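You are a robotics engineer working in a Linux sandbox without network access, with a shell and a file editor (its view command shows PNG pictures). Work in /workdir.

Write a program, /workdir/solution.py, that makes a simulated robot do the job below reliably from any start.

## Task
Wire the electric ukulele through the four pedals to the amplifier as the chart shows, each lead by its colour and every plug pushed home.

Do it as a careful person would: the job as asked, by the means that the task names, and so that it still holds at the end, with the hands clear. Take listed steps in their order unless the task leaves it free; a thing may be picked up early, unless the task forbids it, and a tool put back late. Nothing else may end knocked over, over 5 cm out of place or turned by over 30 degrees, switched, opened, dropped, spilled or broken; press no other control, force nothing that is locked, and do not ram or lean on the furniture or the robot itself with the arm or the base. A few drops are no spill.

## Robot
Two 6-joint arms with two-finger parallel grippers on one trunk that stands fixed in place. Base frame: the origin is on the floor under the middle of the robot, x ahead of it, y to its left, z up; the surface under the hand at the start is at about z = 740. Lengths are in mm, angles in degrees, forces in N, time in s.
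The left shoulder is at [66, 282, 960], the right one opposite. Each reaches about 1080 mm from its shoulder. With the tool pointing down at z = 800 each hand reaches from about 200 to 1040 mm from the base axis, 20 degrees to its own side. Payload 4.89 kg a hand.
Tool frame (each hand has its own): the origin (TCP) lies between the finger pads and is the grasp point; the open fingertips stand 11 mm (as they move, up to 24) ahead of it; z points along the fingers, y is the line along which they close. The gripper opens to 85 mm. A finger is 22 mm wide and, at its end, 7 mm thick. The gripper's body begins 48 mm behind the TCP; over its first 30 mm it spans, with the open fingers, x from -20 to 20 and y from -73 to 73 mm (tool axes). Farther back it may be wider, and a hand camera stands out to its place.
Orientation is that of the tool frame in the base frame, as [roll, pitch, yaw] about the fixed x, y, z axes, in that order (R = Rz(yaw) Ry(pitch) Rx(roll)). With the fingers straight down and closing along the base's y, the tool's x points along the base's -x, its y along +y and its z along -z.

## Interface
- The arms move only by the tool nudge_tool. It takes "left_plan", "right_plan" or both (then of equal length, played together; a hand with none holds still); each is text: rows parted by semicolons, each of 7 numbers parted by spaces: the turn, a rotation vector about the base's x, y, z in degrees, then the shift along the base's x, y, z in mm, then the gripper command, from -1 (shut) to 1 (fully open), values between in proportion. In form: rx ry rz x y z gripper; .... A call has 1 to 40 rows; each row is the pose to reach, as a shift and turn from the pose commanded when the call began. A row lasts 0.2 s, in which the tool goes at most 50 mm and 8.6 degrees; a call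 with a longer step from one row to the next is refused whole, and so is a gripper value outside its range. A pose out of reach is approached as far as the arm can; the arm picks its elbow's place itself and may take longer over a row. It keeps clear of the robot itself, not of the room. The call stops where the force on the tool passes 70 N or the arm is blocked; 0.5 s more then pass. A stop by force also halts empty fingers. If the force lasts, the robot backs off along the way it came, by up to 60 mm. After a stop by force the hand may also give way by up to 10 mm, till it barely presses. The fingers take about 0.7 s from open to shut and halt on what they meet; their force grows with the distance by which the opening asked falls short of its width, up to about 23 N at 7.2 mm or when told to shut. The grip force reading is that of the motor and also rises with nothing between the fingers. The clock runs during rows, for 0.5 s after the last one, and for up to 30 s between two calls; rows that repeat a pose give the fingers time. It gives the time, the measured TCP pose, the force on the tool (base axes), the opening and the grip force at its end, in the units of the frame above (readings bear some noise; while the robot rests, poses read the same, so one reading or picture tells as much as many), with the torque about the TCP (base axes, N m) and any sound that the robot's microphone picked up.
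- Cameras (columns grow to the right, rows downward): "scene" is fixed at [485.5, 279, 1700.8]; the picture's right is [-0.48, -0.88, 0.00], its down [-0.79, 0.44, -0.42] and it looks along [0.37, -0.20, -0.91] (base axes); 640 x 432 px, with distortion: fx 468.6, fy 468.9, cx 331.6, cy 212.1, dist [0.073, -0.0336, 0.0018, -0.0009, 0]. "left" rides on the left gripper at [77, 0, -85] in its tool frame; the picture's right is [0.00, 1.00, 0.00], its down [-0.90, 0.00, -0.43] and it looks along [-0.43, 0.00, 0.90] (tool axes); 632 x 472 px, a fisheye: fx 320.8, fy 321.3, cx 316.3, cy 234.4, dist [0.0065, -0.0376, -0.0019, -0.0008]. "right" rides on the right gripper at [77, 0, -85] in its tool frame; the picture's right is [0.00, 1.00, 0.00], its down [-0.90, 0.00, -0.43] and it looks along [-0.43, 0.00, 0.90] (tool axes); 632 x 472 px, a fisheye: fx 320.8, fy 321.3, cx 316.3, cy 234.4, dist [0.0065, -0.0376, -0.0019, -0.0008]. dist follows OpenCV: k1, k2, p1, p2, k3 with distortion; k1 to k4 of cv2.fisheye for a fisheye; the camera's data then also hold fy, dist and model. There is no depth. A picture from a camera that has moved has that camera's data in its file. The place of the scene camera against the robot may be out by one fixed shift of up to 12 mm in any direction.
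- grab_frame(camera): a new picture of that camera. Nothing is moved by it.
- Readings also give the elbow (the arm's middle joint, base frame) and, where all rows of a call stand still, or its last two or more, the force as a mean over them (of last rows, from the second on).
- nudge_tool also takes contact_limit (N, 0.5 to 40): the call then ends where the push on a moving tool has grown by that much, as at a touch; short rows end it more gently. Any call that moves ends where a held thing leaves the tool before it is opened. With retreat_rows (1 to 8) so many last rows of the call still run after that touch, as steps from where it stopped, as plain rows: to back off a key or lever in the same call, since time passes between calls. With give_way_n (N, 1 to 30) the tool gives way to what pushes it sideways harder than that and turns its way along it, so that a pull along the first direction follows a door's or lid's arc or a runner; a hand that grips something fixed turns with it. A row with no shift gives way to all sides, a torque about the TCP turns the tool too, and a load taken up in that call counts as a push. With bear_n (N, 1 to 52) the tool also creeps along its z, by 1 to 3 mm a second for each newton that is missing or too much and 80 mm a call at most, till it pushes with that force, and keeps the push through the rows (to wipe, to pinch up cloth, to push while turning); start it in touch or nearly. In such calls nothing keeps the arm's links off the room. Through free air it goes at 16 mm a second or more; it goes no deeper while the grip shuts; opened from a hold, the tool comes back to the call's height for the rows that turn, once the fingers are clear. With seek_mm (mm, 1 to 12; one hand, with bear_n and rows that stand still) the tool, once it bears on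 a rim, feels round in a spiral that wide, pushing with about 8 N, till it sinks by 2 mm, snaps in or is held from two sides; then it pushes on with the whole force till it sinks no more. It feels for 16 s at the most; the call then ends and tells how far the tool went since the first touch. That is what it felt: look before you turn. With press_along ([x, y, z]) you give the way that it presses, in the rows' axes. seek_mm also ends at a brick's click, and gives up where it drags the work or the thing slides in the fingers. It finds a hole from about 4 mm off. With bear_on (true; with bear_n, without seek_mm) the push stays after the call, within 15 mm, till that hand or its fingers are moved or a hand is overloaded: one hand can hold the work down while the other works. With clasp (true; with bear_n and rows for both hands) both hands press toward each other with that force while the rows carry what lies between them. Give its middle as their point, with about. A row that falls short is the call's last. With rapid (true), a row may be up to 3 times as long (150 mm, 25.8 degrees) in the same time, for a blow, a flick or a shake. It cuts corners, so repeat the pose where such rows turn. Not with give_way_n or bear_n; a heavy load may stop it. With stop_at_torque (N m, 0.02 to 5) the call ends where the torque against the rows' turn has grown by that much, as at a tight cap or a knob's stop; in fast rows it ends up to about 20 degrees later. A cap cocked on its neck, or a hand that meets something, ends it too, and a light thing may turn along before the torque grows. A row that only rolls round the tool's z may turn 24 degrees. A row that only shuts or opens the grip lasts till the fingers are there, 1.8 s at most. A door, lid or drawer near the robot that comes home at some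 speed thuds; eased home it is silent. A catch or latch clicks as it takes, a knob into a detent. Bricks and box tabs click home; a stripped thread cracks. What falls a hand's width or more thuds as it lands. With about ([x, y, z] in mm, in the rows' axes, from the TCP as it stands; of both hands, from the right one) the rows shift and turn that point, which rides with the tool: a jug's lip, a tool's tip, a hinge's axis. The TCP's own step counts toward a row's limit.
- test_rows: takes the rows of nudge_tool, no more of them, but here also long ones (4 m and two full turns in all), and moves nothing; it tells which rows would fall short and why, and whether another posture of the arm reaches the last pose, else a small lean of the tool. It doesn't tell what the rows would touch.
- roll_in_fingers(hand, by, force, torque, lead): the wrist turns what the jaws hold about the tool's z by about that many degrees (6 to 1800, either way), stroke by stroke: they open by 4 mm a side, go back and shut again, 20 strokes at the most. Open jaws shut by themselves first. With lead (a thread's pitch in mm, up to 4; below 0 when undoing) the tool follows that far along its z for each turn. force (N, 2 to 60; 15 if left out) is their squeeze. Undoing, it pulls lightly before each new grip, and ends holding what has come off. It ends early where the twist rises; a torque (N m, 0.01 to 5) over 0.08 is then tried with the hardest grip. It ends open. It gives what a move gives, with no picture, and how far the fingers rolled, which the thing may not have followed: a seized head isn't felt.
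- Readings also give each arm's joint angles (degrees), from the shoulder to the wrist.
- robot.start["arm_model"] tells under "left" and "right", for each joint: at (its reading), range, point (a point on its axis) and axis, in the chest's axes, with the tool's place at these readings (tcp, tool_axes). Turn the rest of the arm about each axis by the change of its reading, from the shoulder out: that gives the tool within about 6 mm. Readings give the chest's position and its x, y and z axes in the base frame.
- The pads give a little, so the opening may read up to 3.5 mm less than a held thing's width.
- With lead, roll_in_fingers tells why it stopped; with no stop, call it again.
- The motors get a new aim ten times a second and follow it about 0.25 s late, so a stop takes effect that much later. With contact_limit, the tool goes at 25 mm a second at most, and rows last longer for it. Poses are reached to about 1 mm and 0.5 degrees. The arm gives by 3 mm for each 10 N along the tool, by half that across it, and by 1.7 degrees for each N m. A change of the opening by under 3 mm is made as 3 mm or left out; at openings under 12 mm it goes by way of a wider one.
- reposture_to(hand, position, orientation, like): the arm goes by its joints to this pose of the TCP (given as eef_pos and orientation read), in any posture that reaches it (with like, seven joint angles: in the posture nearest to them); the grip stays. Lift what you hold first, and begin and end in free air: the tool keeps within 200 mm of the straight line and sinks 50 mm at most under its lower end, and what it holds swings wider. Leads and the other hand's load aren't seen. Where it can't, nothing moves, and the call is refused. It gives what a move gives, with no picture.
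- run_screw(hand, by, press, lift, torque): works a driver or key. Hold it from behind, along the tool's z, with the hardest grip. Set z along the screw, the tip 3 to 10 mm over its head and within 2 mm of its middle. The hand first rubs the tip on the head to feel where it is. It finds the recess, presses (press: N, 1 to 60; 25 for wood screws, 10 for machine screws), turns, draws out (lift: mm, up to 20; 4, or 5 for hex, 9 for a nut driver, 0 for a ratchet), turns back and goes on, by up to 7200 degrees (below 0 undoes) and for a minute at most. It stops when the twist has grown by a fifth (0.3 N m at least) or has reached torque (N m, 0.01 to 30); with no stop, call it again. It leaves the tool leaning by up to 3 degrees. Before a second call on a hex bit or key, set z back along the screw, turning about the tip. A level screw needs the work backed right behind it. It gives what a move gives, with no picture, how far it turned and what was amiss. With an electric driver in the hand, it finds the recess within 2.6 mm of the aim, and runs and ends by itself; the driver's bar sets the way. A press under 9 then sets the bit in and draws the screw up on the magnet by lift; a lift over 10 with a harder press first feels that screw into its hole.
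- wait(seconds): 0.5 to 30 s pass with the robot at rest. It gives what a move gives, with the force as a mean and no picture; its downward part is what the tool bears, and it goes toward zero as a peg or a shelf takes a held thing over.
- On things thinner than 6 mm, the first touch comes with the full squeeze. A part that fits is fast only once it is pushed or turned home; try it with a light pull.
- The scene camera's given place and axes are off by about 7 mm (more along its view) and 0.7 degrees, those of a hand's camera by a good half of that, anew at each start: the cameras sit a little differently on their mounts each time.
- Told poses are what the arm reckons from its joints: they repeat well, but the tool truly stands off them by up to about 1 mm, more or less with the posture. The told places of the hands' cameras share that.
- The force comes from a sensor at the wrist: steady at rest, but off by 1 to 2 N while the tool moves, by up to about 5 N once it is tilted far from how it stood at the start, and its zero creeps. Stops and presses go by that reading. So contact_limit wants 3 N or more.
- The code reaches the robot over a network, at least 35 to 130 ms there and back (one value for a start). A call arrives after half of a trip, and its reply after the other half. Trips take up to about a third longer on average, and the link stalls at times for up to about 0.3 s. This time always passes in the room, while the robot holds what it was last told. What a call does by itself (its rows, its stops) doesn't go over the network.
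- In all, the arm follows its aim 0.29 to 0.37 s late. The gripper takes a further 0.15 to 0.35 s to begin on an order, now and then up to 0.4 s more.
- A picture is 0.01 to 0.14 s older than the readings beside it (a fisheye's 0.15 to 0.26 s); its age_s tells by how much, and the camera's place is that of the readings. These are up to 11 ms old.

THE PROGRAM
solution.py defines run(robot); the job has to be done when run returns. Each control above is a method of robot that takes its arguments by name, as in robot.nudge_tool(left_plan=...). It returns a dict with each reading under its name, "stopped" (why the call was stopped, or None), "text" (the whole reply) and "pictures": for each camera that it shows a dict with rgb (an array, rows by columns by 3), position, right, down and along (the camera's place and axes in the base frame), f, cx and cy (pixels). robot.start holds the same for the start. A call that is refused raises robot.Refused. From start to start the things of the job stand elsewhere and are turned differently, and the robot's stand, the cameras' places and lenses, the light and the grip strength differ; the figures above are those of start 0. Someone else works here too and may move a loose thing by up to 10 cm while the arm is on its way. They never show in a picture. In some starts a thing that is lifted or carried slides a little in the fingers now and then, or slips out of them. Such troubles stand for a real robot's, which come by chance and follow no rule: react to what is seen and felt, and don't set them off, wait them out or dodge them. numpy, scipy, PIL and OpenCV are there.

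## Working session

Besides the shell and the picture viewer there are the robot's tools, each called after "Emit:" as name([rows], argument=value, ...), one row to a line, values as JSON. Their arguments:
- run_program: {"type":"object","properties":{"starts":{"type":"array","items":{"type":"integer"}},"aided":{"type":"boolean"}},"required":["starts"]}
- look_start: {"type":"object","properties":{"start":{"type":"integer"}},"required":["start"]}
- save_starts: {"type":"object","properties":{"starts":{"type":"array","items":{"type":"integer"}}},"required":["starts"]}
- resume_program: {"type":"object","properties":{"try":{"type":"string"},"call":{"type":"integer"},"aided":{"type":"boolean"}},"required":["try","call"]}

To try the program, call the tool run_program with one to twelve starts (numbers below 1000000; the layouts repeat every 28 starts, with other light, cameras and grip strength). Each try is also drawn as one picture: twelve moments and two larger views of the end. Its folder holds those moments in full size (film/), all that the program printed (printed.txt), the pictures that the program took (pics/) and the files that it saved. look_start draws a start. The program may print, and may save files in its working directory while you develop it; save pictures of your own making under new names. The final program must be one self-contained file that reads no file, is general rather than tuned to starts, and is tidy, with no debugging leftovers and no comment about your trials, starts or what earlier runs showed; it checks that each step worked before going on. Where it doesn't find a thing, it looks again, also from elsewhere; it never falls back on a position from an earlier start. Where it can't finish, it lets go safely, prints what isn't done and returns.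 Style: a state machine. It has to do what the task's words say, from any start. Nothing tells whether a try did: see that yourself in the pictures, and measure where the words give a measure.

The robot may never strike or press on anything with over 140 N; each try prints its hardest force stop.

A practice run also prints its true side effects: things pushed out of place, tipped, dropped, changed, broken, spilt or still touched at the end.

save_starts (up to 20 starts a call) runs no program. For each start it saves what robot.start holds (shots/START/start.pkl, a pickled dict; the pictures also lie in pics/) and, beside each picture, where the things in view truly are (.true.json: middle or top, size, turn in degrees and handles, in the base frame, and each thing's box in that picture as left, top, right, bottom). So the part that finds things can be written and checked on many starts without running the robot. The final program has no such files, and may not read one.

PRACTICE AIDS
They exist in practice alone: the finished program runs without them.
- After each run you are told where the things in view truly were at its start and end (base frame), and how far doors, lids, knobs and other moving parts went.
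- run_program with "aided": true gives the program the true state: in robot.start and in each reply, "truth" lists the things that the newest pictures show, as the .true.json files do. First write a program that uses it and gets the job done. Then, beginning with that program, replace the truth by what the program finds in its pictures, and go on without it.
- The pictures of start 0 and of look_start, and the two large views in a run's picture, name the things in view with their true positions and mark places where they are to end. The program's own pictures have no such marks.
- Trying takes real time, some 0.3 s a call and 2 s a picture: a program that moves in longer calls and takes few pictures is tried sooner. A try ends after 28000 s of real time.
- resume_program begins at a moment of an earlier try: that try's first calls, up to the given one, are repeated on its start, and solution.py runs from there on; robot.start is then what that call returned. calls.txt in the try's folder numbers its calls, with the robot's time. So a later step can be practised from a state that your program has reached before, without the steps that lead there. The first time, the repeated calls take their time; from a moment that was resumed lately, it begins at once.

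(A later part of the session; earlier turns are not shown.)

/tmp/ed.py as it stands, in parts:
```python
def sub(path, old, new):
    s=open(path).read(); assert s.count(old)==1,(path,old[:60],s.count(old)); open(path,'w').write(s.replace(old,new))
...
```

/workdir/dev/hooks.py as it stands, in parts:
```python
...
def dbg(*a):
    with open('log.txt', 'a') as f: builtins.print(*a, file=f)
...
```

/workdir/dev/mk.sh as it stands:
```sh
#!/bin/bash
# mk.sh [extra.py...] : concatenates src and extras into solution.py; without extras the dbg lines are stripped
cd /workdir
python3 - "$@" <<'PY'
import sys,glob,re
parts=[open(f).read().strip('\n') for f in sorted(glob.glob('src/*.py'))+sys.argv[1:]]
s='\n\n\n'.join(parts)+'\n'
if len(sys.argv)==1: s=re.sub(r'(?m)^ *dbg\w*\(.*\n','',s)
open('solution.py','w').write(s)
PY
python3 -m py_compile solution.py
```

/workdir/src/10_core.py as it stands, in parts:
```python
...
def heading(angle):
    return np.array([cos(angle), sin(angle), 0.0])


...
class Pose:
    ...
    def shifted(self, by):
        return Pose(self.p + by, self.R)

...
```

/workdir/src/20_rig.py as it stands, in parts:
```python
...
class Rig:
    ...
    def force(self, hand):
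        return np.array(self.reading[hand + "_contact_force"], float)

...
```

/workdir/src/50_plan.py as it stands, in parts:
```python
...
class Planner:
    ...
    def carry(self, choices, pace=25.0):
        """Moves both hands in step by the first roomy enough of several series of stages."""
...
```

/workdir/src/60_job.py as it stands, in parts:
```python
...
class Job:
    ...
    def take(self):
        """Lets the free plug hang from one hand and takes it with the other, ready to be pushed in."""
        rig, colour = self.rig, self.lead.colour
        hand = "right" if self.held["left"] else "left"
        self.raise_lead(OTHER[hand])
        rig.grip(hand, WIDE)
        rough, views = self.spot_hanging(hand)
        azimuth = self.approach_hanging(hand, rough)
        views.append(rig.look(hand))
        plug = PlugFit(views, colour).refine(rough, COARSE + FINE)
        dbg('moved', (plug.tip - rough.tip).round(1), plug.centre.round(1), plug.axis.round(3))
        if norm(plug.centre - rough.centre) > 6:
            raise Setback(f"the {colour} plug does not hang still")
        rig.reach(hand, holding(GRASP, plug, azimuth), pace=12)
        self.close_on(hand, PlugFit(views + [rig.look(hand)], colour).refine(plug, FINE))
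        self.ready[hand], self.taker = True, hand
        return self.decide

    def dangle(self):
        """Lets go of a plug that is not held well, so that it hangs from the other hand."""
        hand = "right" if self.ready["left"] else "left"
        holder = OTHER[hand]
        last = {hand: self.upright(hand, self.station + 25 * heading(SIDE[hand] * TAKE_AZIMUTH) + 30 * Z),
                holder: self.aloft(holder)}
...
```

```bash
cd /workdir && cat src/10_core.py; cat dev/x.py dev/hooks.py
```

```text
"""Wire an electric ukulele through four pedals to an amplifier as a chart shows.

The plugs lie flat and go into sockets that face up.  So one hand lifts a lead by one plug, and the
other takes the plug that then hangs pin down.  The hands change roles, so that both plugs are held
upright, and each hand pushes its plug in until it snaps home.

Lengths are in mm, angles in degrees and forces in N; places are in the base frame unless noted.
"""
import copy
import itertools
from contextlib import suppress
from dataclasses import dataclass, field

import cv2
import numpy as np
from scipy.ndimage import maximum_filter
from scipy.optimize import least_squares
from scipy.spatial.transform import Rotation

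X, Y, Z = np.eye(3)
HANDS = ("left", "right")
SIDE = {"left": 1, "right": -1}
OTHER = {"left": "right", "right": "left"}
DOWN = np.diag([-1.0, 1.0, -1.0])

TABLE_Z = 740.0
FULL_OPENING = 85.0
FINGERTIP, FINGER_HALF_WIDTH, PAD_GIVE = 23.5, 11.0, 3.5


class Setback(Exception):
    """A step did not work out; the state machine decides what to try next."""


class Snag(Setback):
    """A gentle move was held back, as by a cable that has caught on something."""


# ---------------------------------------------------------------------------------------- geometry

def unit(v):
    v = np.asarray(v, float)
    return v / (np.linalg.norm(v, axis=-1, keepdims=True) + 1e-12)


def norm(v):
    return np.linalg.norm(v, axis=-1)


def dot(a, b):
    return np.sum(a * b, axis=-1)


def sin(angle):
    return np.sin(np.radians(angle))


def cos(angle):
    return np.cos(np.radians(angle))


def angle_of(y, x):
    return np.degrees(np.arctan2(y, x))


def heading(angle):
    return np.array([cos(angle), sin(angle), 0.0])


def turn(axis, angle):
    return Rotation.from_rotvec(unit(axis) * angle, degrees=True).as_matrix()


def turn_between(a, b):
    """Size of the turn from frame a to frame b."""
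    return np.degrees(np.arccos(np.clip((np.sum(a * b, axis=(-1, -2)) - 1) / 2, -1, 1)))


def normal_part(v, axis):
    return unit(v - axis * dot(v, axis)[..., None])


def frame_along(axis, side):
    """The frame with x along an axis and y toward a side."""
    side = normal_part(side, axis)
    return np.stack([axis, side, np.cross(axis, side)], -1)


@dataclass
class Pose:
    """A place and a frame; either may be a whole stack of them."""
    p: np.ndarray
    R: np.ndarray

    def __getitem__(self, i):
        return Pose(self.p[i], self.R[i])

    def shifted(self, by):
        return Pose(self.p + by, self.R)

    def backed(self, distance):
        return self.shifted(-distance * self.R[..., 2])

    def out(self, local):
        return self.p + self.R @ local

    def into(self, point):
        return (point - self.p) @ self.R

    @staticmethod
    def stack(poses):
        return Pose(np.array([a.p for a in poses]), np.array([a.R for a in poses]))

    @staticmethod
    def joined(stacks):
        return Pose(np.concatenate([a.p for a in stacks]), np.concatenate([a.R for a in stacks]))


def straight(starts, goals, step=8.0):
    """Equally many poses along the straight way from each start to its goal, without the start."""
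    sizes = [max(norm(b.p - a.p) / step, turn_between(a.R, b.R) / 2.5) for a, b in zip(starts, goals)]
    count = int(max(sizes)) + 1
    s = np.arange(1, count + 1)[:, None] / count
    spins = [Rotation.from_matrix(b.R @ a.R.T).as_rotvec() for a, b in zip(starts, goals)]
    return [Pose(a.p + s * (b.p - a.p), Rotation.from_rotvec(s * spin).as_matrix() @ a.R)
            for a, b, spin in zip(starts, goals, spins)]


def leaning(azimuth, lean):
    """The frame of a tool that points down and leans its wrist and camera toward an azimuth."""
    return turn(Z, azimuth - 180) @ turn(Y, -lean) @ DOWN


@dataclass
class Box:
    pose: Pose
    half: np.ndarray

    @staticmethod
    def standing(middle, yaw, size, foot):
        return Box(Pose(np.array([middle[0], middle[1], foot + size[2] / 2]), turn(Z, yaw)), np.array(size) / 2)

    def distance(self, points):
        d = np.abs(self.pose.into(points)) - self.half
        return norm(np.maximum(d, 0)) + np.minimum(d.max(axis=-1), 0)


# -------------------------------------------------------------------------------------------- arms

def gripper_balls(opening):
    """Balls (x, y, z, radius) that cover the gripper, in the tool frame; the finger pads come first."""
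    half = opening / 2
    tip = FINGERTIP - 12.5 * (opening / FULL_OPENING) ** 3
    pads = [(x, s * (half + 3.5), tip - z, 3.6) for s in (-1, 1) for x in (-7.5, 0, 7.5) for z in (3.6, 11, 19, 27)]
    rest = [(0, 0, -68, 24), (0, 0, -105, 42), (0, 0, -140, 42), (0, 0, -185, 45),
            (83, 0, -98, 22), (55, 0, -110, 12), (-42, 0, -88, 22)]
    for s in (-1, 1):
        rest += [(0, s * (half + 7), tip - 36, 12), (0, s * (half + 10), tip - 52, 17),
                 (0, s * (0.5 * half + 34), -48, 19), (0, s * (48 + 0.2 * half), -66, 19), (0, s * 25, -72, 24)]
    return np.array(pads + rest, float)


PAD_BALLS = 24


class Arm:
    """Closed-form kinematics of one arm with its elbow up; the left arm mirrors the right one."""

    def __init__(self, start, hand):
        model = start["arm_model"][hand]
        self.used = [i for i, axis in enumerate(model["axis"]) if np.any(axis)]
        point, axis = (np.array(model[k], float)[self.used] for k in ("point", "axis"))
        self.limits = np.array(model["range"], float)[self.used]
        self.base = np.array(start["chest position"]) + point[0]
        self.mirror = np.array([1.0, -SIDE[hand], 1.0])
        self.upper = norm(np.cross(point[2] - point[1], axis[1]))
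        self.fore = norm(np.cross(point[3] - point[2], axis[1]))
        self.offset = abs((point[5] - point[0]) @ axis[1])
        self.wrist = abs((point[5] - point[4]) @ axis[4])
        self.length = abs((model["tcp"] - point[4]) @ axis[5])

    @staticmethod
    def _plane(q0):
        zero = np.zeros_like(q0)
        return np.stack([cos(q0), sin(q0), zero], -1), np.stack([-sin(q0), cos(q0), zero], -1)

    def joints(self, pose):
        """Joint angles for a pose, and the angle left to the nearest limit or singular posture."""
        x, z = pose.R[..., 0] * self.mirror, pose.R[..., 2] * self.mirror
        centre = (pose.p - self.base) * self.mirror - self.length * z
        radius = np.maximum(norm(centre[..., :2]), self.offset)
        q0 = angle_of(centre[..., 1], centre[..., 0]) - np.degrees(np.arcsin(self.offset / radius))
        ahead, across = self._plane(q0)
        link = unit(np.cross(across, z))
        end = centre + self.wrist * link
        u, v = dot(end, ahead), end[..., 2]
        bend = (u * u + v * v - self.upper ** 2 - self.fore ** 2) / (2 * self.upper * self.fore)
        q2 = np.degrees(np.arccos(np.clip(bend, -1, 1)))
        q1 = angle_of(u, v) - angle_of(self.fore * sin(q2), self.upper + self.fore * cos(q2))
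        q3 = (q1 + q2 + angle_of(-link[..., 2], -dot(link, ahead)) + 77) % 360 - 77
        q4 = np.degrees(np.arccos(np.clip(dot(z, across), -1, 1)))
        q5 = angle_of(dot(np.cross(link, x), z), dot(link, x))
        q = np.stack([q0, q1, q2, q3, q4, q5], -1)
        spare = np.minimum(q - self.limits[:, 0], self.limits[:, 1] - q).min(axis=-1)
        return q, np.minimum.reduce([spare - 2, q2 - 14, q4 - 18, 162 - q4])

    def _chain(self, q):
        q0, q1, q2, q3, q4, q5 = (q[..., i] for i in range(6))
        ahead, across = self._plane(q0)

        def lean(angle):
            return ahead * sin(angle)[..., None] + Z * cos(angle)[..., None]

        elbow = self.upper * lean(q1)
        end = elbow + self.fore * lean(q1 + q2)
        link = -lean(90 - (q3 - q1 - q2))
        z = across * cos(q4)[..., None] + np.cross(link, across) * sin(q4)[..., None]
        x = link * cos(q5)[..., None] + np.cross(z, link) * sin(q5)[..., None]
        return elbow, end, across, link, x, z

    def pose(self, q):
        _, end, across, link, x, z = self._chain(q)
        p = end + self.offset * across - self.wrist * link + self.length * z
        x, z = x * self.mirror, z * self.mirror
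        return Pose(self.base + p * self.mirror, np.stack([x, np.cross(z, x), z], -1))

    def swing(self, a, b):
        """Poses from a to b, without a, with every joint turning evenly."""
        start, end = self.joints(a)[0], self.joints(b)[0]
        count = int(np.abs(end - start).dot([14, 14, 9, 5, 4, 3]) / 9) + 1
        return self.pose(start + np.arange(1, count + 1)[:, None] / count * (end - start))

    def balls(self, pose, opening):
        """Centres and radii of balls that cover gripper, wrist and forearm."""
        elbow, end, across, link, _, z = self._chain(self.joints(pose)[0])
        corner = end + self.offset * across
        centre = corner - self.wrist * link
        links = [centre - 15 * z, (centre + corner) / 2, corner + 15 * link, (corner + end) / 2, end - 10 * across]
        links += [end + s * (elbow - end) for s in (0.2, 0.4, 0.6, 0.8, 1.0)]
        gripper = gripper_balls(opening)
        held = pose.p[..., None, :] + gripper[:, :3] @ np.swapaxes(pose.R, -1, -2)
        centres = np.concatenate([held, self.base + np.stack(links, -2) * self.mirror], -2)
        return centres, np.r_[gripper[:, 3], np.full(len(links), 52.0)]
RESUME='/workdir/runs/039_start1/s/0102_insert.pkl'
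def PATCH(job): job.taker='left'
def AT(job,name):
    if job.lead.colour!='red': return False
import pickle, time, os, traceback, builtins
DEV = dict(calls=0, views=[], state='', t0=time.time())
def dbg(*a):
    with open('log.txt', 'a') as f: builtins.print(*a, file=f)
def dbg_fit(*a): pass
def print(*a, **k):
    dbg(f"!! [{DEV['calls']}]", *a); builtins.print(f"[{DEV['calls']}]", *a, flush=True)
class Counted:
    def __init__(s, r): s._r = r; s.start = r.start; s.Refused = r.Refused
    def __getattr__(s, n):
        f = getattr(s._r, n)
        def g(**k):
            DEV['calls'] += 1
            r = f(**k); DEV['last'] = r
            if r.get('time') is not None: DEV['time'] = r['time']
            if (r.get('stopped') or r.get('heard')) and 'seek_mm' not in k: dbg(f"   [{DEV['calls']}] {r.get('heard','')} {r.get('stopped')}"[:200])
            return r
        return g
_look = Rig.look
def look(self, hand):
    v = _look(self, hand); v.truth = DEV['last'].get('truth')
    d = {k: x for k, x in vars(v).items() if k != 'rgb'}; d.update({k: (d[k].p, d[k].R) for k in ('tool', 'told', 'eye')})
    job = DEV['job']
    d.update(state=DEV['state'], call=DEV['calls'], gain=self.gain[hand], colour=job.lead and job.lead.colour,
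             held={h: p and (p.centre, p.axis) for h, p in job.held.items()}, other=(lambda P: (P.p, P.R))(self.measured(OTHER[hand])))
    os.makedirs('v', exist_ok=True); pickle.dump(d, open(f"v/{DEV['calls']:04d}.pkl", 'wb'))
    return v
Rig.look = look
class _P(pickle.Pickler):
    def persistent_id(s, o):
        if isinstance(o, Counted): return 'robot'
        if isinstance(o, type) and o.__name__ in globals() and globals()[o.__name__] is o: return o.__name__
def _save(job, name):
    rd = job.rig.reading; job.rig.reading = {k: v for k, v in rd.items() if k != 'pictures'}
    fl, job.failed = job.failed, None
    os.makedirs('s', exist_ok=True)
    try: _P(open(f"s/{DEV['calls']:04d}_{name}.pkl", 'wb')).dump((job, name, DEV['calls']))
    except Exception as e: dbg('nosave', e)
    job.rig.reading = rd; job.failed = fl
def _wrap(name):
    f = getattr(Job, name)
    def g(self):
        DEV['state'] = name; DEV['job'] = self
        dbg(f"[{DEV['calls']}] t={DEV.get('time',0):.0f} real={time.time()-DEV['t0']:.0f} {name} {self.lead.colour if self.lead else ''}")
        _save(self, name)
        if 'AT' in globals():
            nxt = AT(self, name)
            if nxt is not None: return nxt or None
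        return f(self)
    g.__name__ = name
    setattr(Job, name, g)
for _n in 'survey find pick_up take dangle insert unplug slacken put_off inspect reseat finish'.split(): _wrap(_n)
def run(robot):
    r = Counted(robot)
    if 'RESUME' in globals():
        class U(pickle.Unpickler):
            def persistent_load(s, i): return r if i == 'robot' else globals()[i]
        job, name, DEV['calls'] = U(open(RESUME, 'rb')).load()
        job.rig.reading = robot.start; DEV['job'] = job
        if 'PATCH' in globals(): PATCH(job)
        first = getattr(job, name); job.survey = lambda: (job.__dict__.pop('survey'), first)[1]
    else: job = Job(r)
    DEV['job'] = job
    try: job.run()
    except Exception: print(traceback.format_exc())
    print('END time', DEV.get('time'), 'real', round(time.time() - DEV['t0']))
```

```bash
cd /workdir && cat runs/039_start1/log.txt | tail -40; ls runs/039_start1/s | tail; echo; cat runs/041_start1/log.txt; ls runs/041_start1 runs/041_start1/film
```

```text
[404] t=1025 real=975 pick_up green
   lying err [2.6, 2.5] true [[806.0, -75.0, 747.0], [803.0, -125.0, 747.0]]
pinch right 13.2 [815.3 -77.9 747.9] 4.0 [41.9 -2.3 18.5]
closed right 2.9 [41.6 -1.4 18.7] [ 0.999 -0.003  0.042]
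[414] t=1077 real=1018 take green
openings [85.2, 2.9]
   true hanging ([834.0, 3.0, 967.0], 2) err [-0.6 -0.9 -1.1]
azimuth 140 24
moved [-0.   0.1  0.4] [833.6   2.4 976.2] [-0.026 -0.033 -0.999]
closed left 14.0 [ 3.9 -0.1 15.8] [0.647 0.003 0.762]
[443] t=1126 real=1071 dangle green
openings [14.0, 2.9]
[447] t=1139 real=1086 take green
openings [14.0, 43.9]
   true hanging ([828.0, -1.0, 958.0], 7) err [-0.5 -1.9 -1.5]
azimuth -160 44
moved [ 0.1  0.6 -0.1] [828.2  -1.4 966.4] [-0.054 -0.112 -0.992]
closed right 14.0 [ 3.5  0.3 15.8] [ 0.644 -0.005  0.765]
[472] t=1179 real=1123 insert green
hold [ 0.7 -0.3 -0.3] [ 1.  -0.2 -0.6] 0.56 0.56
marks [(array([0.3, 0.2, 0. ]), np.float64(0.94))]
PUSHED green left 190 0 depth 29.4 snap [-2.1 -0.5  2.7] [[-0.7, 0.3, -19.2]]
[483] t=1212 real=1164 insert green
hold [ 0.4 -0.6 -1.8] [ 1.5 -0.9 -2.7] 0.57 0.57
marks [(array([ 0.1,  0.3, -0. ]), np.float64(0.97))]
PUSHED green right -190 0 depth 30.8 snap [2.3 0.7 3.8] [[-1.6, 0.7, -18.8]]
[492] t=1238 real=1188 inspect green
stand_out red -1.0 0.81 False
stand_out red -1.0 1.01 False
stand_out yellow -1.0 1.02 False
stand_out yellow -1.0 0.81 False
stand_out green -4.0 0.86 False
stand_out green -0.5 0.95 False
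stand_out blue 1.0 0.9 False
stand_out blue -1.5 0.97 False
stand_out white -1.5 1.03 False
stand_out white -1.0 1.09 False
[511] t=1264 real=1206 finish green
!! [512] All leads are wired.
!! [512] END time 1269.5 real 1208
0388_insert.pkl
0397_find.pkl
0404_pick_up.pkl
0414_take.pkl
0443_dangle.pkl
0447_take.pkl
0472_insert.pkl
0483_insert.pkl
0492_inspect.pkl
0511_finish.pkl

[102] t=0 real=137 insert red
   [103]  stopped in row 19 (left hand): the force on the tool changed by as much as was asked; the commanded pose now lies on the row's line, as far along as the tool got
!! [103] insert: a hand is held back
[103] t=234 real=153 slacken red
[105] t=240 real=160 take red
   true hanging ([815.0, -6.0, 966.0], 20) err [-0.3 -1.7 -0.9]
azimuth -100 180
moved [0.3 0.2 0.4] [818.3  -6.8 974.9] [-0.327 -0.068 -0.942]
closed right 14.0 [ 3.6 -0.7 16.3] [ 0.638 -0.003  0.77 ]
[126] t=295 real=214 insert red
hold [-1.3 -0.5  0.6] [ 0.7 -0.4 -1.1] 0.62 0.61
marks [(array([ 0.9, -0.8, -0. ]), np.float64(0.96))]
PUSHED red right -150 0 depth 29.6 snap [ 0.3 -0.3  4.8] [[-3.4, -0.6, -30.1]]
[136] t=360 real=278 insert red
relocated [705.1 435.8 776.5]
hold [-0.2 -0.8  0.4] [-1.2 -0.9  1.2] 0.58 0.57
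marks [(array([ 0.6, -0.4, -0. ]), np.float64(0.98))]
PUSHED red left 150 0 depth 12.1 None [-1.5 -2.9  1.1] [[-2.6, 1.8, -13.0]]
closed left 14.0 [ 3.8  0.  15.9] [ 0.645 -0.001  0.764]
   [149] snap stopped in row 21 (left hand): the force on the tool changed by as much as was asked; the commanded pose now lies on the row's line, as far along as the tool got
PRESSED 12.1 28.8 True [-1.4 -2.3  2.5]
   [151]  stopped in row 3 (left hand): the force on the tool changed by as much as was asked; the commanded pose now lies on the row's line, as far along as the tool got
CAUGHT left [695. 442. 812.] [659. 463. 859.] [ 2.5 -4.7 -4.1]
   [153]  stopped in row 2 (left hand): the force on the tool changed by as much as was asked; the commanded pose now lies on the row's line, as far along as the tool got
CAUGHT left [679. 448. 830.] [648. 450. 854.] [ 3.  -4.5 -3.7]
   [155]  stopped in row 4 (left hand): the force on the tool changed by as much as was asked; the commanded pose now lies on the row's line, as far along as the tool got
CAUGHT left [674. 451. 841.] [743. 453. 887.] [-2.8 -6.5 -9.5]
   [157]  stopped in row 3 (left hand): the force on the tool changed by as much as was asked; the commanded pose now lies on the row's line, as far along as the tool got
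CAUGHT left [687. 461. 847.] [675. 515. 856.] [ 0.7 -5.6 -4.1]
   [159]  stopped in row 4 (left hand): the force on the tool changed by as much as was asked; the commanded pose now lies on the row's line, as far along as the tool got
CAUGHT left [683. 469. 852.] [674. 384. 883.] [  3.4  -2.1 -10. ]
[162] t=440 real=366 find white
!! [162] END time 440.2 real 366
runs/041_start1:
calls.txt
film
film.png
log.txt
pics
printed.txt
s
solution.py
v

runs/041_start1/film:
00_0s.png
01_17s.png
02_39s.png
03_73s.png
04_97s.png
05_137s.png
06_168s.png
07_200s.png
08_250s.png
09_328s.png
10_387s.png
11_440s.png
```

```bash
cd /workdir && sed -n 88,110p runs/039_start1/calls.txt | cut -c1-200; cat dev/sv.py; cat dev/ed.py
```

```text
88 199.8 s wait
89 199.8 s grab_frame
90 203.2 s wait
91 203.3 s grab_frame
92 206.7 s wait
93 206.9 s grab_frame
94 210.3 s wait
95 210.4 s grab_frame
96 213.2 s nudge_tool
97 213.2 s grab_frame
98 215.5 s nudge_tool
99 215.6 s grab_frame
100 218.5 s nudge_tool
101 218.5 s grab_frame
102 220.8 s nudge_tool
103 225.7 s nudge_tool
104 230.6 s nudge_tool
105 230.7 s grab_frame
106 232.8 s nudge_tool
107 232.8 s grab_frame
108 234.8 s nudge_tool
109 242.6 s nudge_tool
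110 243.9 s nudge_tool
import sys
from views import *
a=sys.argv
V=runviews(a[1],int(a[2]),int(a[3])); print([v.call for v in V])
show(V,cols=int(a[4]) if len(a)>4 else 4,scale=float(a[5]) if len(a)>5 else 0.75,crop=tuple(map(int,a[6].split(','))) if len(a)>6 else None)
def sub(path, old, new):
    s=open(path).read(); assert s.count(old)==1,(path,old[:60],s.count(old)); open(path,'w').write(s.replace(old,new))
def between(path,a,b,new):
    s=open(path).read(); i=s.index(a); j=s.index(b,i); open(path,'w').write(s[:i]+new+s[j:])
C,R,S,G,P,J=['/workdir/src/'+n+'.py' for n in '10_core 20_rig 30_sight 40_plugs 50_plan 60_job'.split()]
```

```bash
cd /workdir && dev/py sv.py 041_start1 100 165 4 0.6; head -30 runs/039_start1/log.txt; ls runs/039_start1/s | head -8; cat dev/stub.py | head -60
```

```text
[111, 113, 115, 117, 119, 121, 123, 125, 129, 131, 138, 140, 142]
[0] t=0 real=0 survey 
calibration 74 0.2 [-1.9 -1.3 -6.6  0.2 -0.   0.3  2.8 -2.4 -6.3  0.2  0.4  0.1]
labels white [[np.float64(13.0), np.float64(13.5), np.float64(12.5), np.float64(13.0), np.float64(30.0)], [np.float64(28.0), np.float64(28.5), np.float64(31.5), np.float64(28.5), np.float64(28.0), np.float64(28.0), np.float64(28.5), np.float64(28.5), np.float64(28.5), np.float64(28.5)]]
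labels purple [[np.float64(13.5), np.float64(13.5), np.float64(13.5), np.float64(13.5), np.float64(13.5), np.float64(13.5), np.float64(13.0), np.float64(13.5), np.float64(13.5), np.float64(13.5)], [np.float64(29.0), np.float64(28.5), np.float64(29.0), np.float64(29.0), np.float64(26.0), np.float64(28.5), np.float64(28.5), np.float64(29.0), np.float64(29.0), np.float64(28.5), np.float64(28.5), np.float64(28.5)]]
labels orange [[np.float64(13.0), np.float64(13.0), np.float64(13.5), np.float64(13.5), np.float64(13.5), np.float64(13.5), np.float64(13.5), np.float64(13.5), np.float64(13.0), np.float64(13.0), np.float64(13.0), np.float64(13.0), np.float64(13.0)], [np.float64(28.0), np.float64(28.5), np.float64(29.0), np.float64(28.5), np.float64(29.0), np.float64(28.5), np.float64(28.5), np.float64(29.0), np.float64(28.0), np.float64(28.0), np.float64(28.0)]]
labels teal [[np.float64(13.5), np.float64(13.5), np.float64(13.0), np.float64(13.5), np.float64(13.0), np.float64(13.0), np.float64(13.5), np.float64(13.5), np.float64(14.0)], [np.float64(28.5), np.float64(28.0), np.float64(27.5), np.float64(31.5)]]
   lying err [2.0, 1.5] true [[854.0, 29.0, 747.0], [862.0, -20.0, 747.0]]
   lying err [2.4, 3.1] true [[854.0, 29.0, 747.0], [862.0, -20.0, 747.0]]
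   lying err [0.9, 0.7] true [[865.0, 327.0, 747.0], [879.0, 279.0, 747.0]]
   lying err [] true [[865.0, 327.0, 747.0], [879.0, 279.0, 747.0]]
   lying err [1.9, 2.1] true [[806.0, -75.0, 747.0], [803.0, -125.0, 747.0]]
   lying err [2.8, 3.2] true [[806.0, -75.0, 747.0], [803.0, -125.0, 747.0]]
   lying err [0.7, 0.7] true [[816.0, 229.0, 747.0], [829.0, 181.0, 747.0]]
   lying err [2.4] true [[816.0, 229.0, 747.0], [829.0, 181.0, 747.0]]
   lying err [2.0, 1.5] true [[812.0, 135.0, 747.0], [819.0, 86.0, 747.0]]
   lying err [0.7, 1.6] true [[812.0, 135.0, 747.0], [819.0, 86.0, 747.0]]
[39] t=65 real=50 find red
   lying err [1.6, 2.1] true [[854.0, 29.0, 747.0], [862.0, -20.0, 747.0]]
pinch left 9.3 [863.3  29.3 747.3] 4.0 [36.6  6.3 20.3]
   lying err [2.3, 2.0] true [[854.0, 29.0, 747.0], [862.0, -20.0, 747.0]]
pinch left 9.3 [863.3  29.3 747.3] 4.0 [36.6  6.3 20.3]
pinch left 9.3 [863.3  29.3 747.3] 4.0 [36.6  6.3 20.3]
[45] t=85 real=64 pick_up red
   lying err [1.2, 1.6] true [[854.0, 29.0, 747.0], [862.0, -20.0, 747.0]]
pinch left 9.3 [863.6  29.5 747.3] 4.0 [36.6  6.  20.3]
closed left 2.3 [40.8  0.2 11.8] [ 0.985  0.    -0.173]
[55] t=137 real=102 take red
openings [2.3, 85.2]
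   true hanging ([841.0, -11.0, 967.0], 2) err [ 1.6  1.2 -2.1]
azimuth -140 25
0000_survey.pkl
0039_find.pkl
0045_pick_up.pkl
0055_take.pkl
0075_dangle.pkl
0079_take.pkl
0102_insert.pkl
0116_take.pkl
_find_hanging, _find_lying = find_hanging, find_lying
def true_plugs(view, colour):
    return [t for t in view.truth or [] if t['name'] == colour + ' plug']
def find_hanging(views, colour, near):
    ts = [t for t in true_plugs(views[-1], colour) if t['centre'][2] < 1200]
    try: p = _find_hanging(views, colour, near)
    except Setback:
        dbg('   hanging MISSED', len(views), ts and (ts[0]['centre'], ts[0]['tilt'])); raise
    if ts: dbg('   true hanging', (ts[0]['centre'], ts[0]['tilt']), 'err', np.round(p.centre + 10 * p.axis - ts[0]['centre'], 1))
    return p
def find_lying(view, colour, middle, reach, hidden):
    ps = _find_lying(view, colour, middle, reach, hidden)
    ts = [np.array(t['centre']) for t in true_plugs(view, colour)]
    if reach != 60: dbg('   lying err', [round(float(min([norm(p.centre + 10 * p.axis - t) for t in ts] or [-1])), 1) for p in ps], 'true', [t.tolist() for t in ts])
    return ps
```

View /tmp/a.png

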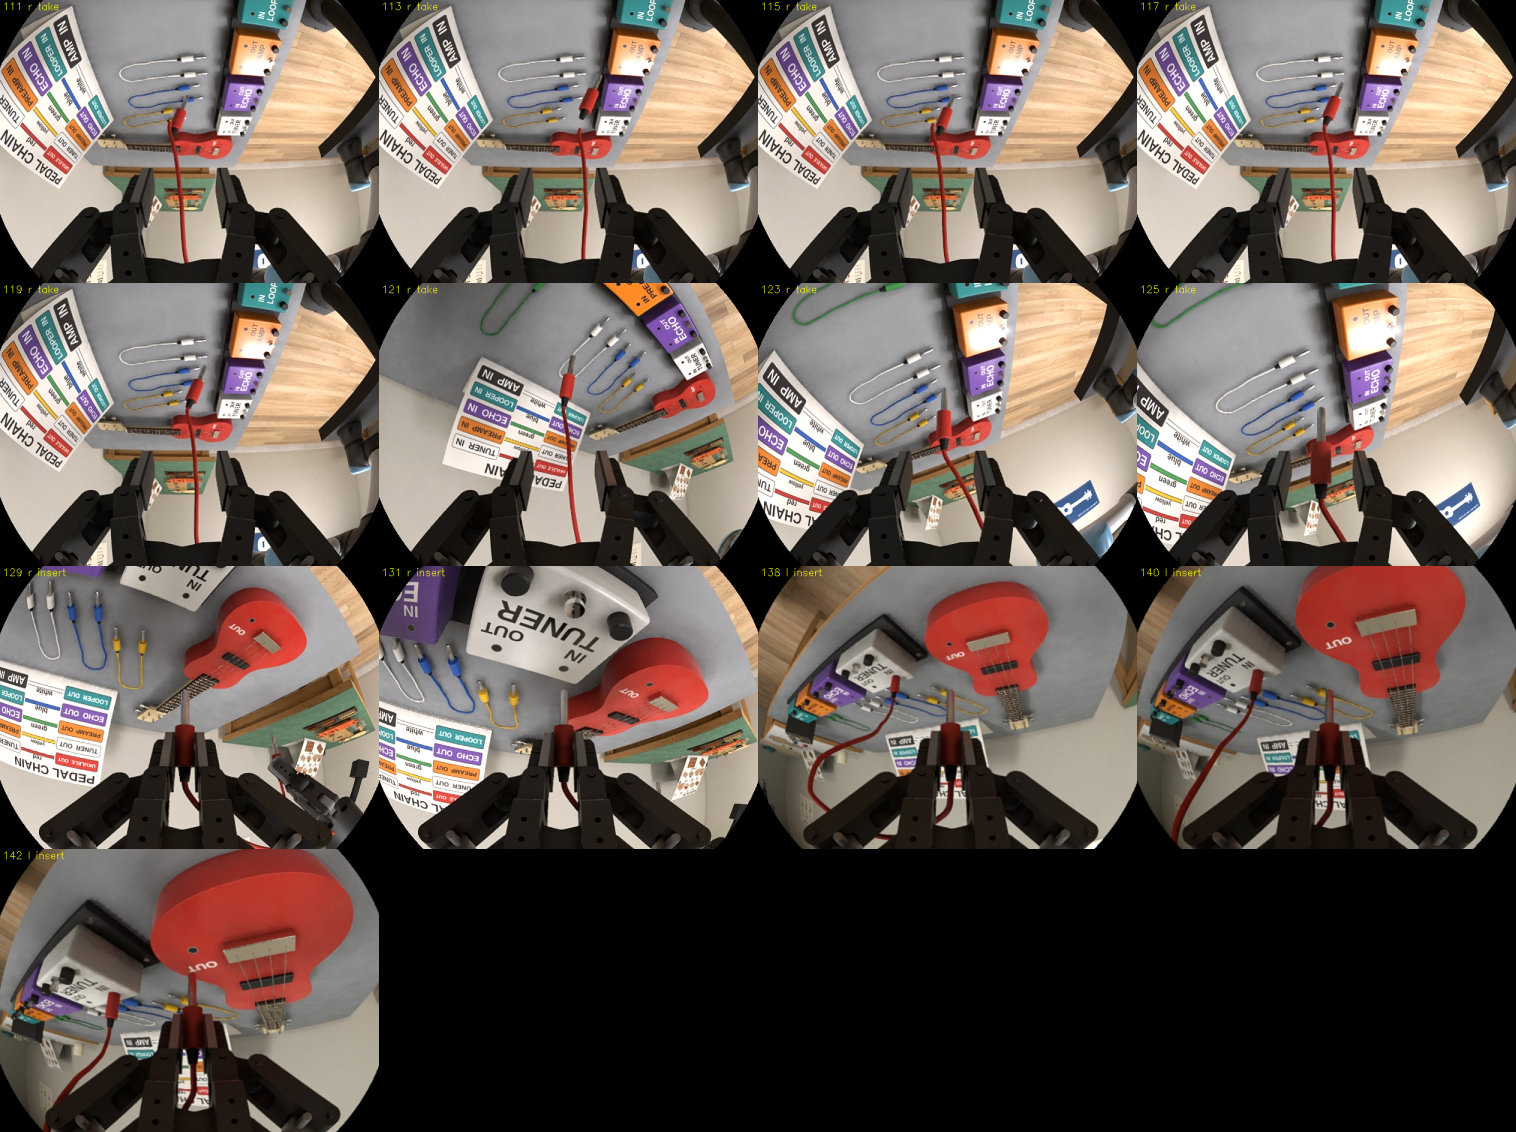

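View /workdir/runs/041_start1/film.png

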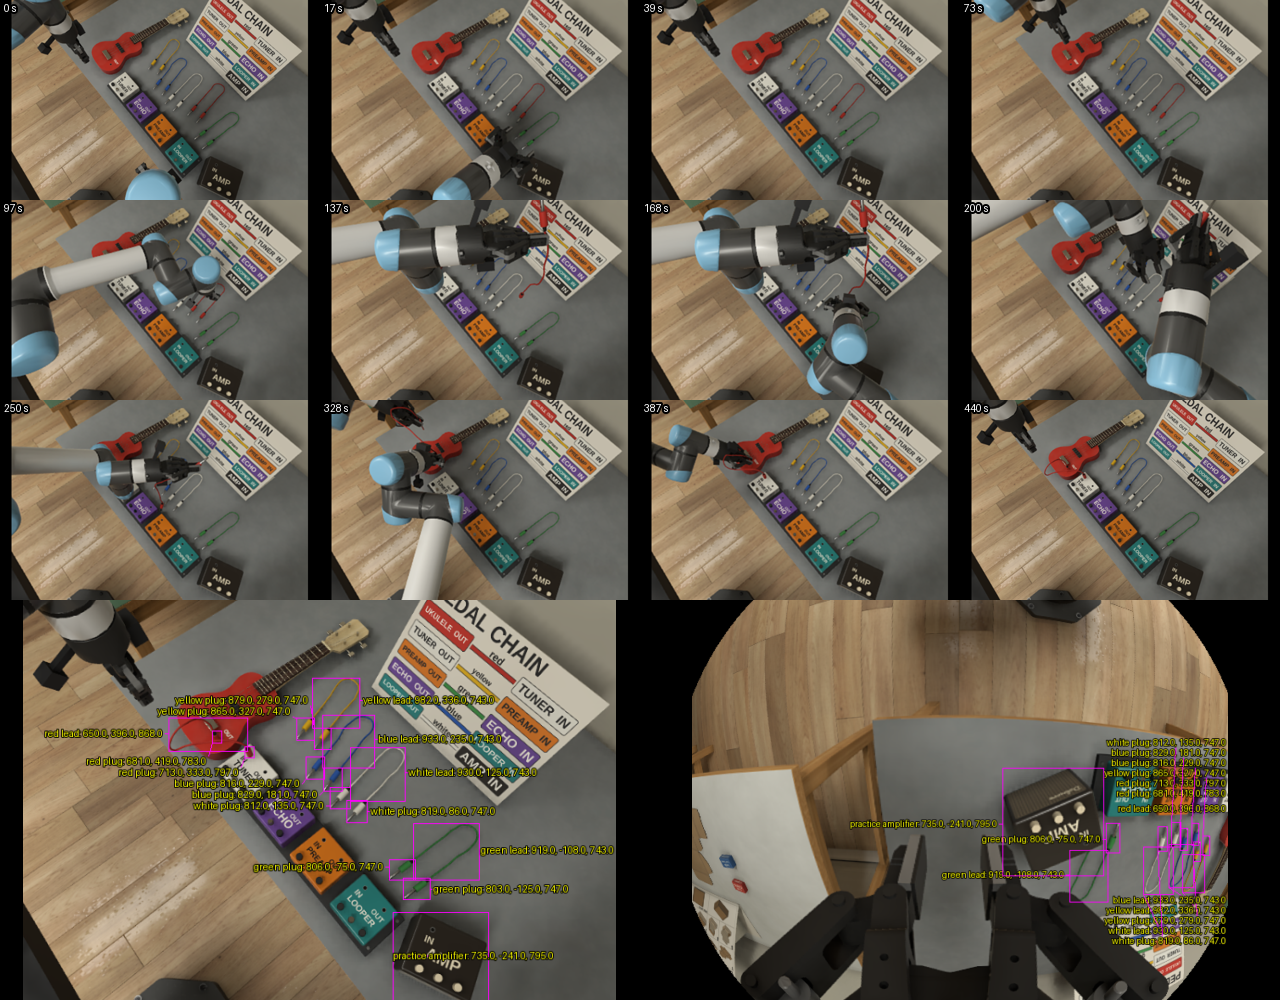

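```bash
cd /workdir && sed -n 30,45p runs/039_start1/log.txt; grep -n "azimuth\|^\[2[01]\|true hanging" runs/033_start520/log.txt | tail -8
cat > dev/e.py <<'EOF'
from ed import *
sub(J,'''        self.ready[hand], self.taker = True, hand
        return self.decide
''','''        self.ready[hand], self.taker = True, hand
        self.draw_aside(hand, azimuth)
        return self.decide

    def draw_aside(self, hand, azimuth):
        """Draws a plug that has just been taken toward the wrist, so that its cable leans away from the gripper."""
        self.plan.carry([[{**self.rig.aim, hand: self.rig.aim[hand].shifted(80 * heading(azimuth) + 20 * Z)}]])
''')
EOF
dev/py e.py
```

```text
azimuth -140 25
moved [-0.4  0.8  0.5] [842.2  -8.7 975.4] [ 0.033 -0.016 -0.999]
closed right 14.4 [ 3.8 -0.1 15.6] [0.642 0.005 0.766]
[75] t=170 real=138 dangle red
openings [2.3, 14.4]
[79] t=183 real=151 take red
openings [43.6, 14.4]
   true hanging ([831.0, 7.0, 959.0], 17) err [-0.3 -0.8 -1.7]
azimuth 160 58
moved [-0.6  0.8  0.4] [830.8   3.7 967.1] [-0.03   0.293 -0.956]
closed left 14.4 [ 3.6  0.6 16. ] [0.656 0.006 0.755]
[102] t=221 real=189 insert red
hold [-1.1 -0.5  0.5] [-0.  -1.3 -0.5] 0.54 0.53
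marks [(array([ 0.8, -1.2,  0. ]), np.float64(0.97))]
   [108]  stopped in row 6 (right hand): the force on the tool changed by as much as was asked; the commanded pose now lies on the row's line, as far along as the tool got
PUSHED red right -150 0 depth 7.6 None [0.6 3.2 8.3] [[1.9, 51.5, -41.6]]
192:   true hanging ([822.0, -11.0, 972.0], 2) err [-0.5 -0.7 -0.7]
193:azimuth -140 19
198:   true hanging ([820.0, -7.0, 965.0], 2) err [-1.3 -0.8 -2.2]
199:azimuth 140 24
219:   true hanging ([836.0, 3.0, 964.0], 2) err [-0.7  0.2 -2.1]
220:azimuth 140 23
225:   true hanging ([819.0, -2.0, 964.0], 2) err [-0.2 -0.4 -0.2]
226:azimuth -140 20
```

```bash
cd /workdir && grep -n "^\[21[0-9]\]" -B6 runs/033_start520/log.txt | head -20; cat > dev/x.py <<'EOF'
RESUME='/workdir/runs/039_start1/s/0102_insert.pkl'
def PATCH(job):
    job.taker='left'; job.rig.robot=job.rig.robot; job.draw_aside('left',160); dbg('force',job.rig.force('left'),job.rig.force('right'))
def AT(job,name):
    if job.lead.colour!='red': return False
EOF
dev/mk.sh dev/hooks.py dev/stub.py dev/x.py
```

```text
94-[203] t=551 real=631 dangle red
95-[207] t=563 real=648 take red
96-   true hanging ([822.0, -13.0, 965.0], 15) err [-0.8  0.  -0.1]
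97-azimuth -160 50
98-moved [ 0.1  0.7 -1.2] [822.3  -9.6 973.3] [-0.078 -0.244 -0.967]
99-closed right 14.4 [ 4.4  0.3 16.6] [0.644 0.003 0.765]
100:[218] t=581 real=670 insert red
```

Emit:
resume_program(try="039_start1", call=102, aided=true)

```text
start 1: the program ran to its end; ended at 322 s after 22 calls; force stops 0; side effects: none; picture: runs/042_start1/film.png
truly, at the start (base frame, mm): red lead middle [972.0, 21.0, 743.0]; red plug middle [854.0, 29.0, 747.0], turned -82.0 degrees; red plug middle [862.0, -20.0, 747.0], turned -82.0 degrees; yellow lead middle [982.0, 336.0, 743.0]; yellow plug middle [865.0, 327.0, 747.0], turned -73.0 degrees; yellow plug middle [879.0, 279.0, 747.0], turned -73.0 degrees; green lead middle [919.0, -108.0, 743.0]; green plug middle [806.0, -75.0, 747.0], turned -94.0 degrees; green plug middle [803.0, -125.0, 747.0], turned -94.0 degrees; blue lead middle [933.0, 235.0, 743.0]; blue plug middle [816.0, 229.0, 747.0], turned -75.0 degrees; blue plug middle [829.0, 181.0, 747.0], turned -75.0 degrees; white lead middle [930.0, 125.0, 743.0]; white plug middle [812.0, 135.0, 747.0], turned -83.0 degrees; white plug middle [819.0, 86.0, 747.0], turned -83.0 degrees; electric ukulele middle [924.0, 469.0, 763.0], turned 175.0 degrees
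truly, at the end (base frame, mm): red lead middle [737.0, 403.0, 893.0]; red plug middle [705.0, 437.0, 782.0], turned 14.0 degrees; red plug middle [713.0, 333.0, 796.0], turned -114.0 degrees; yellow lead middle [982.0, 336.0, 743.0]; yellow plug middle [865.0, 327.0, 747.0], turned -73.0 degrees; yellow plug middle [879.0, 279.0, 747.0], turned -73.0 degrees; green lead middle [919.0, -108.0, 743.0]; green plug middle [806.0, -75.0, 747.0], turned -94.0 degrees; green plug middle [803.0, -125.0, 747.0], turned -94.0 degrees; blue lead middle [933.0, 235.0, 743.0]; blue plug middle [816.0, 229.0, 747.0], turned -75.0 degrees; blue plug middle [829.0, 181.0, 747.0], turned -75.0 degrees; white lead middle [930.0, 125.0, 743.0]; white plug middle [812.0, 135.0, 747.0], turned -83.0 degrees; white plug middle [819.0, 86.0, 747.0], turned -83.0 degrees; practice amplifier middle [735.0, -241.0, 795.0], turned -65.0 degrees
[124] END time 322.2 real 94
```

```bash
cd /workdir && cat runs/042_start1/log.txt; dev/py sv.py 042_start1 100 165 3 0.7
```

```text
force [-1.2 -1.1  0.1] [-0.5 -0.5  5.9]
[103] t=225 real=5 insert red
hold [ 0.  -0.2 -0.6] [ 0.5 -0.1 -1. ] 0.58 0.58
marks [(array([ 1.5, -0.8, -0. ]), np.float64(0.96))]
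PUSHED red right -150 0 depth 29.2 snap [-0.2  1.2  5. ] [[-1.5, -0.3, -29.3]]
[113] t=287 real=65 insert red
relocated [705.1 435.8 776.5]
hold [-0.2 -0.8  0.4] [ 1.7 -1.  -1.4] 0.57 0.56
marks [(array([0.2, 0.2, 0. ]), np.float64(0.98))]
PUSHED red left 150 0 depth 29.0 snap [-0.8 -2.7  4. ] [[-1.2, 0.7, -18.7]]
[124] t=322 real=94 find white
!! [124] END time 322.2 real 94
[106, 108, 115, 117, 119]
```

View /tmp/a.png

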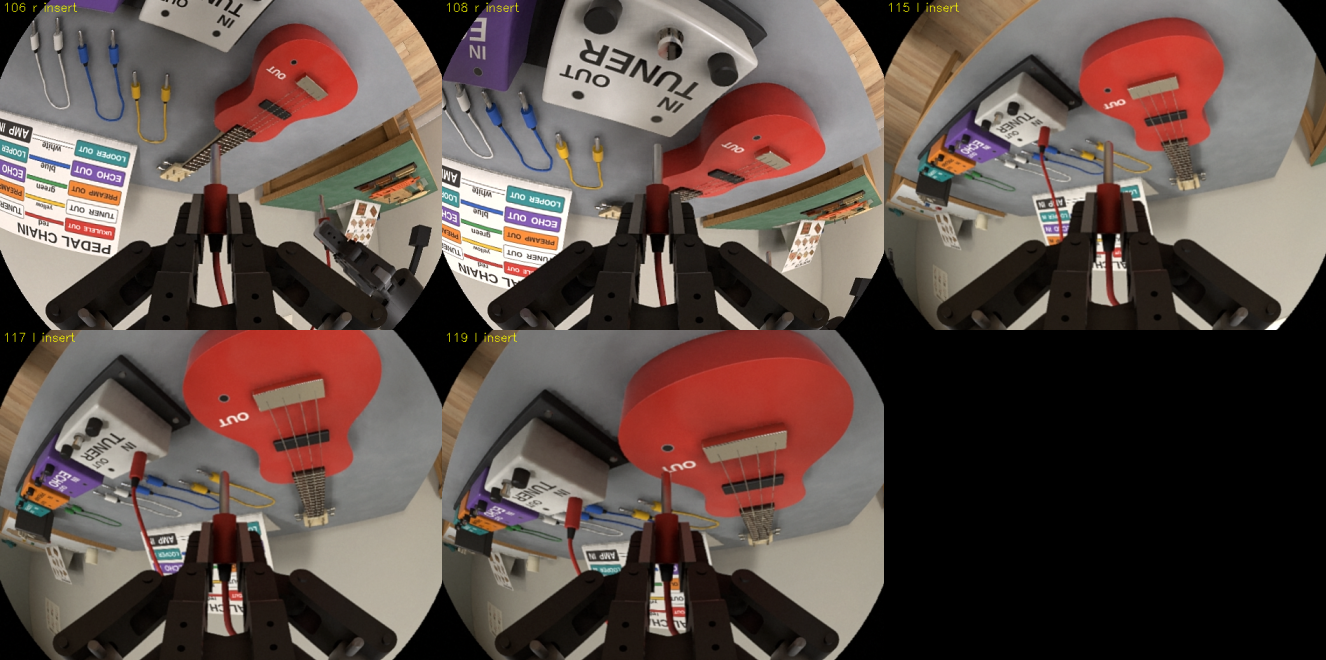

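```bash
cd /workdir && cat > dev/x.py <<'EOF'
RESUME='/workdir/runs/033_start520/s/0218_insert.pkl'
def PATCH(job):
    job.plan.caught=False; job.taker='right'; job.draw_aside('right',-160); dbg('force',job.rig.force('left'),job.rig.force('right'))
def AT(job,name):
    if job.lead.colour!='red': return False
EOF
dev/mk.sh dev/hooks.py dev/stub.py dev/x.py
```

```text
(no output)
```

Emit:
resume_program(try="033_start520", call=218, aided=true)

```text
start 520: the program ran to its end; ended at 746 s after 42 calls; force stops 0; side effects: none; picture: runs/043_start520/film.png
truly, at the start (base frame, mm): red lead middle [936.0, -161.0, 743.0]; red plug middle [819.0, -169.0, 747.0], turned -74.0 degrees; red plug middle [833.0, -217.0, 747.0], turned -74.0 degrees; yellow lead middle [997.0, 103.0, 743.0]; yellow plug middle [884.0, 136.0, 747.0], turned -97.0 degrees; yellow plug middle [880.0, 87.0, 747.0], turned -92.0 degrees; green lead middle [996.0, -291.0, 743.0]; green plug middle [881.0, -264.0, 747.0], turned -91.0 degrees; green plug middle [880.0, -314.0, 747.0], turned -91.0 degrees; blue lead middle [933.0, 40.0, 743.0]; blue plug middle [816.0, 34.0, 747.0], turned -75.0 degrees; blue plug middle [829.0, -14.0, 747.0], turned -75.0 degrees; white lead middle [943.0, -64.0, 743.0]; white plug middle [825.0, -70.0, 747.0], turned -75.0 degrees; white plug middle [838.0, -118.0, 747.0], turned -75.0 degrees; practice amplifier middle [691.0, -447.0, 795.0], turned -83.0 degrees
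truly, at the end (base frame, mm): red lead middle [717.0, 164.0, 891.0]; red plug middle [689.0, 247.0, 782.0], turned -41.0 degrees; red plug middle [713.0, 133.0, 796.0], turned -145.0 degrees; yellow lead middle [997.0, 103.0, 743.0]; yellow plug middle [884.0, 136.0, 747.0], turned -97.0 degrees; yellow plug middle [880.0, 87.0, 747.0], turned -92.0 degrees; green lead middle [996.0, -291.0, 743.0]; green plug middle [881.0, -264.0, 747.0], turned -91.0 degrees; green plug middle [880.0, -314.0, 747.0], turned -91.0 degrees; blue lead middle [930.0, 42.0, 743.0]; blue plug middle [815.0, 36.0, 747.0], turned -76.0 degrees; blue plug middle [820.0, 4.0, 747.0], turned -84.0 degrees; white lead middle [687.0, -340.0, 916.0]; white plug middle [713.0, -313.0, 796.0], turned -56.0 degrees; white plug middle [720.0, -409.0, 844.0], turned 168.0 degrees; practice amplifier middle [691.0, -447.0, 795.0], turned -83.0 degrees
[220] insert: a hand is held back
[260] END time 746.2 real 546
```

```bash
cd /workdir && cat runs/043_start520/log.txt; dev/py sv.py 043_start520 200 265 4 0.6
```

```text
force [9.4 0.4 3.8] [ 0.8  0.6 -0.7]
[219] t=585 real=390 insert red
   [220]  stopped in row 19 (right hand): the force on the tool changed by as much as was asked; the commanded pose now lies on the row's line, as far along as the tool got
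!! [220] insert: a hand is held back
[220] t=599 real=406 slacken red
[222] t=606 real=415 take red
   true hanging ([818.0, -4.0, 972.0], 25) err [-1.4 -0.2 -2.5]
azimuth 140 114
moved [-0.2  0.3  0.5] [ 8.137e+02 -7.000e-01  9.791e+02] [ 0.276 -0.313 -0.909]
closed left 14.4 [ 3.5  0.1 15.9] [ 0.644 -0.002  0.765]
[238] t=656 real=464 insert red
hold [-0.1  0.9  0.5] [-1.8  1.5  1.8] 0.58 0.57
marks [(array([ 1.2,  0.8, -0. ]), np.float64(0.98))]
PUSHED red right -150 0 depth 31.1 snap [0.3 0.  1.3] [[0.1, -0.5, -29.8]]
[248] t=711 real=517 insert red
relocated [688.2 246.6 776.5]
hold [-0.5 -0.6  0.7] [-0.1 -0.5  0.3] 0.52 0.52
marks [(array([ 0.1, -0.4,  0. ]), np.float64(0.98))]
PUSHED red left 150 0 depth 29.7 snap [ 3.6 -1.2  4.2] [[-1.0, 1.1, -28.9]]
[260] t=746 real=546 find blue
!! [260] END time 746.2 real 546
[228, 230, 232, 234, 236, 241, 243, 250, 252, 254]
```

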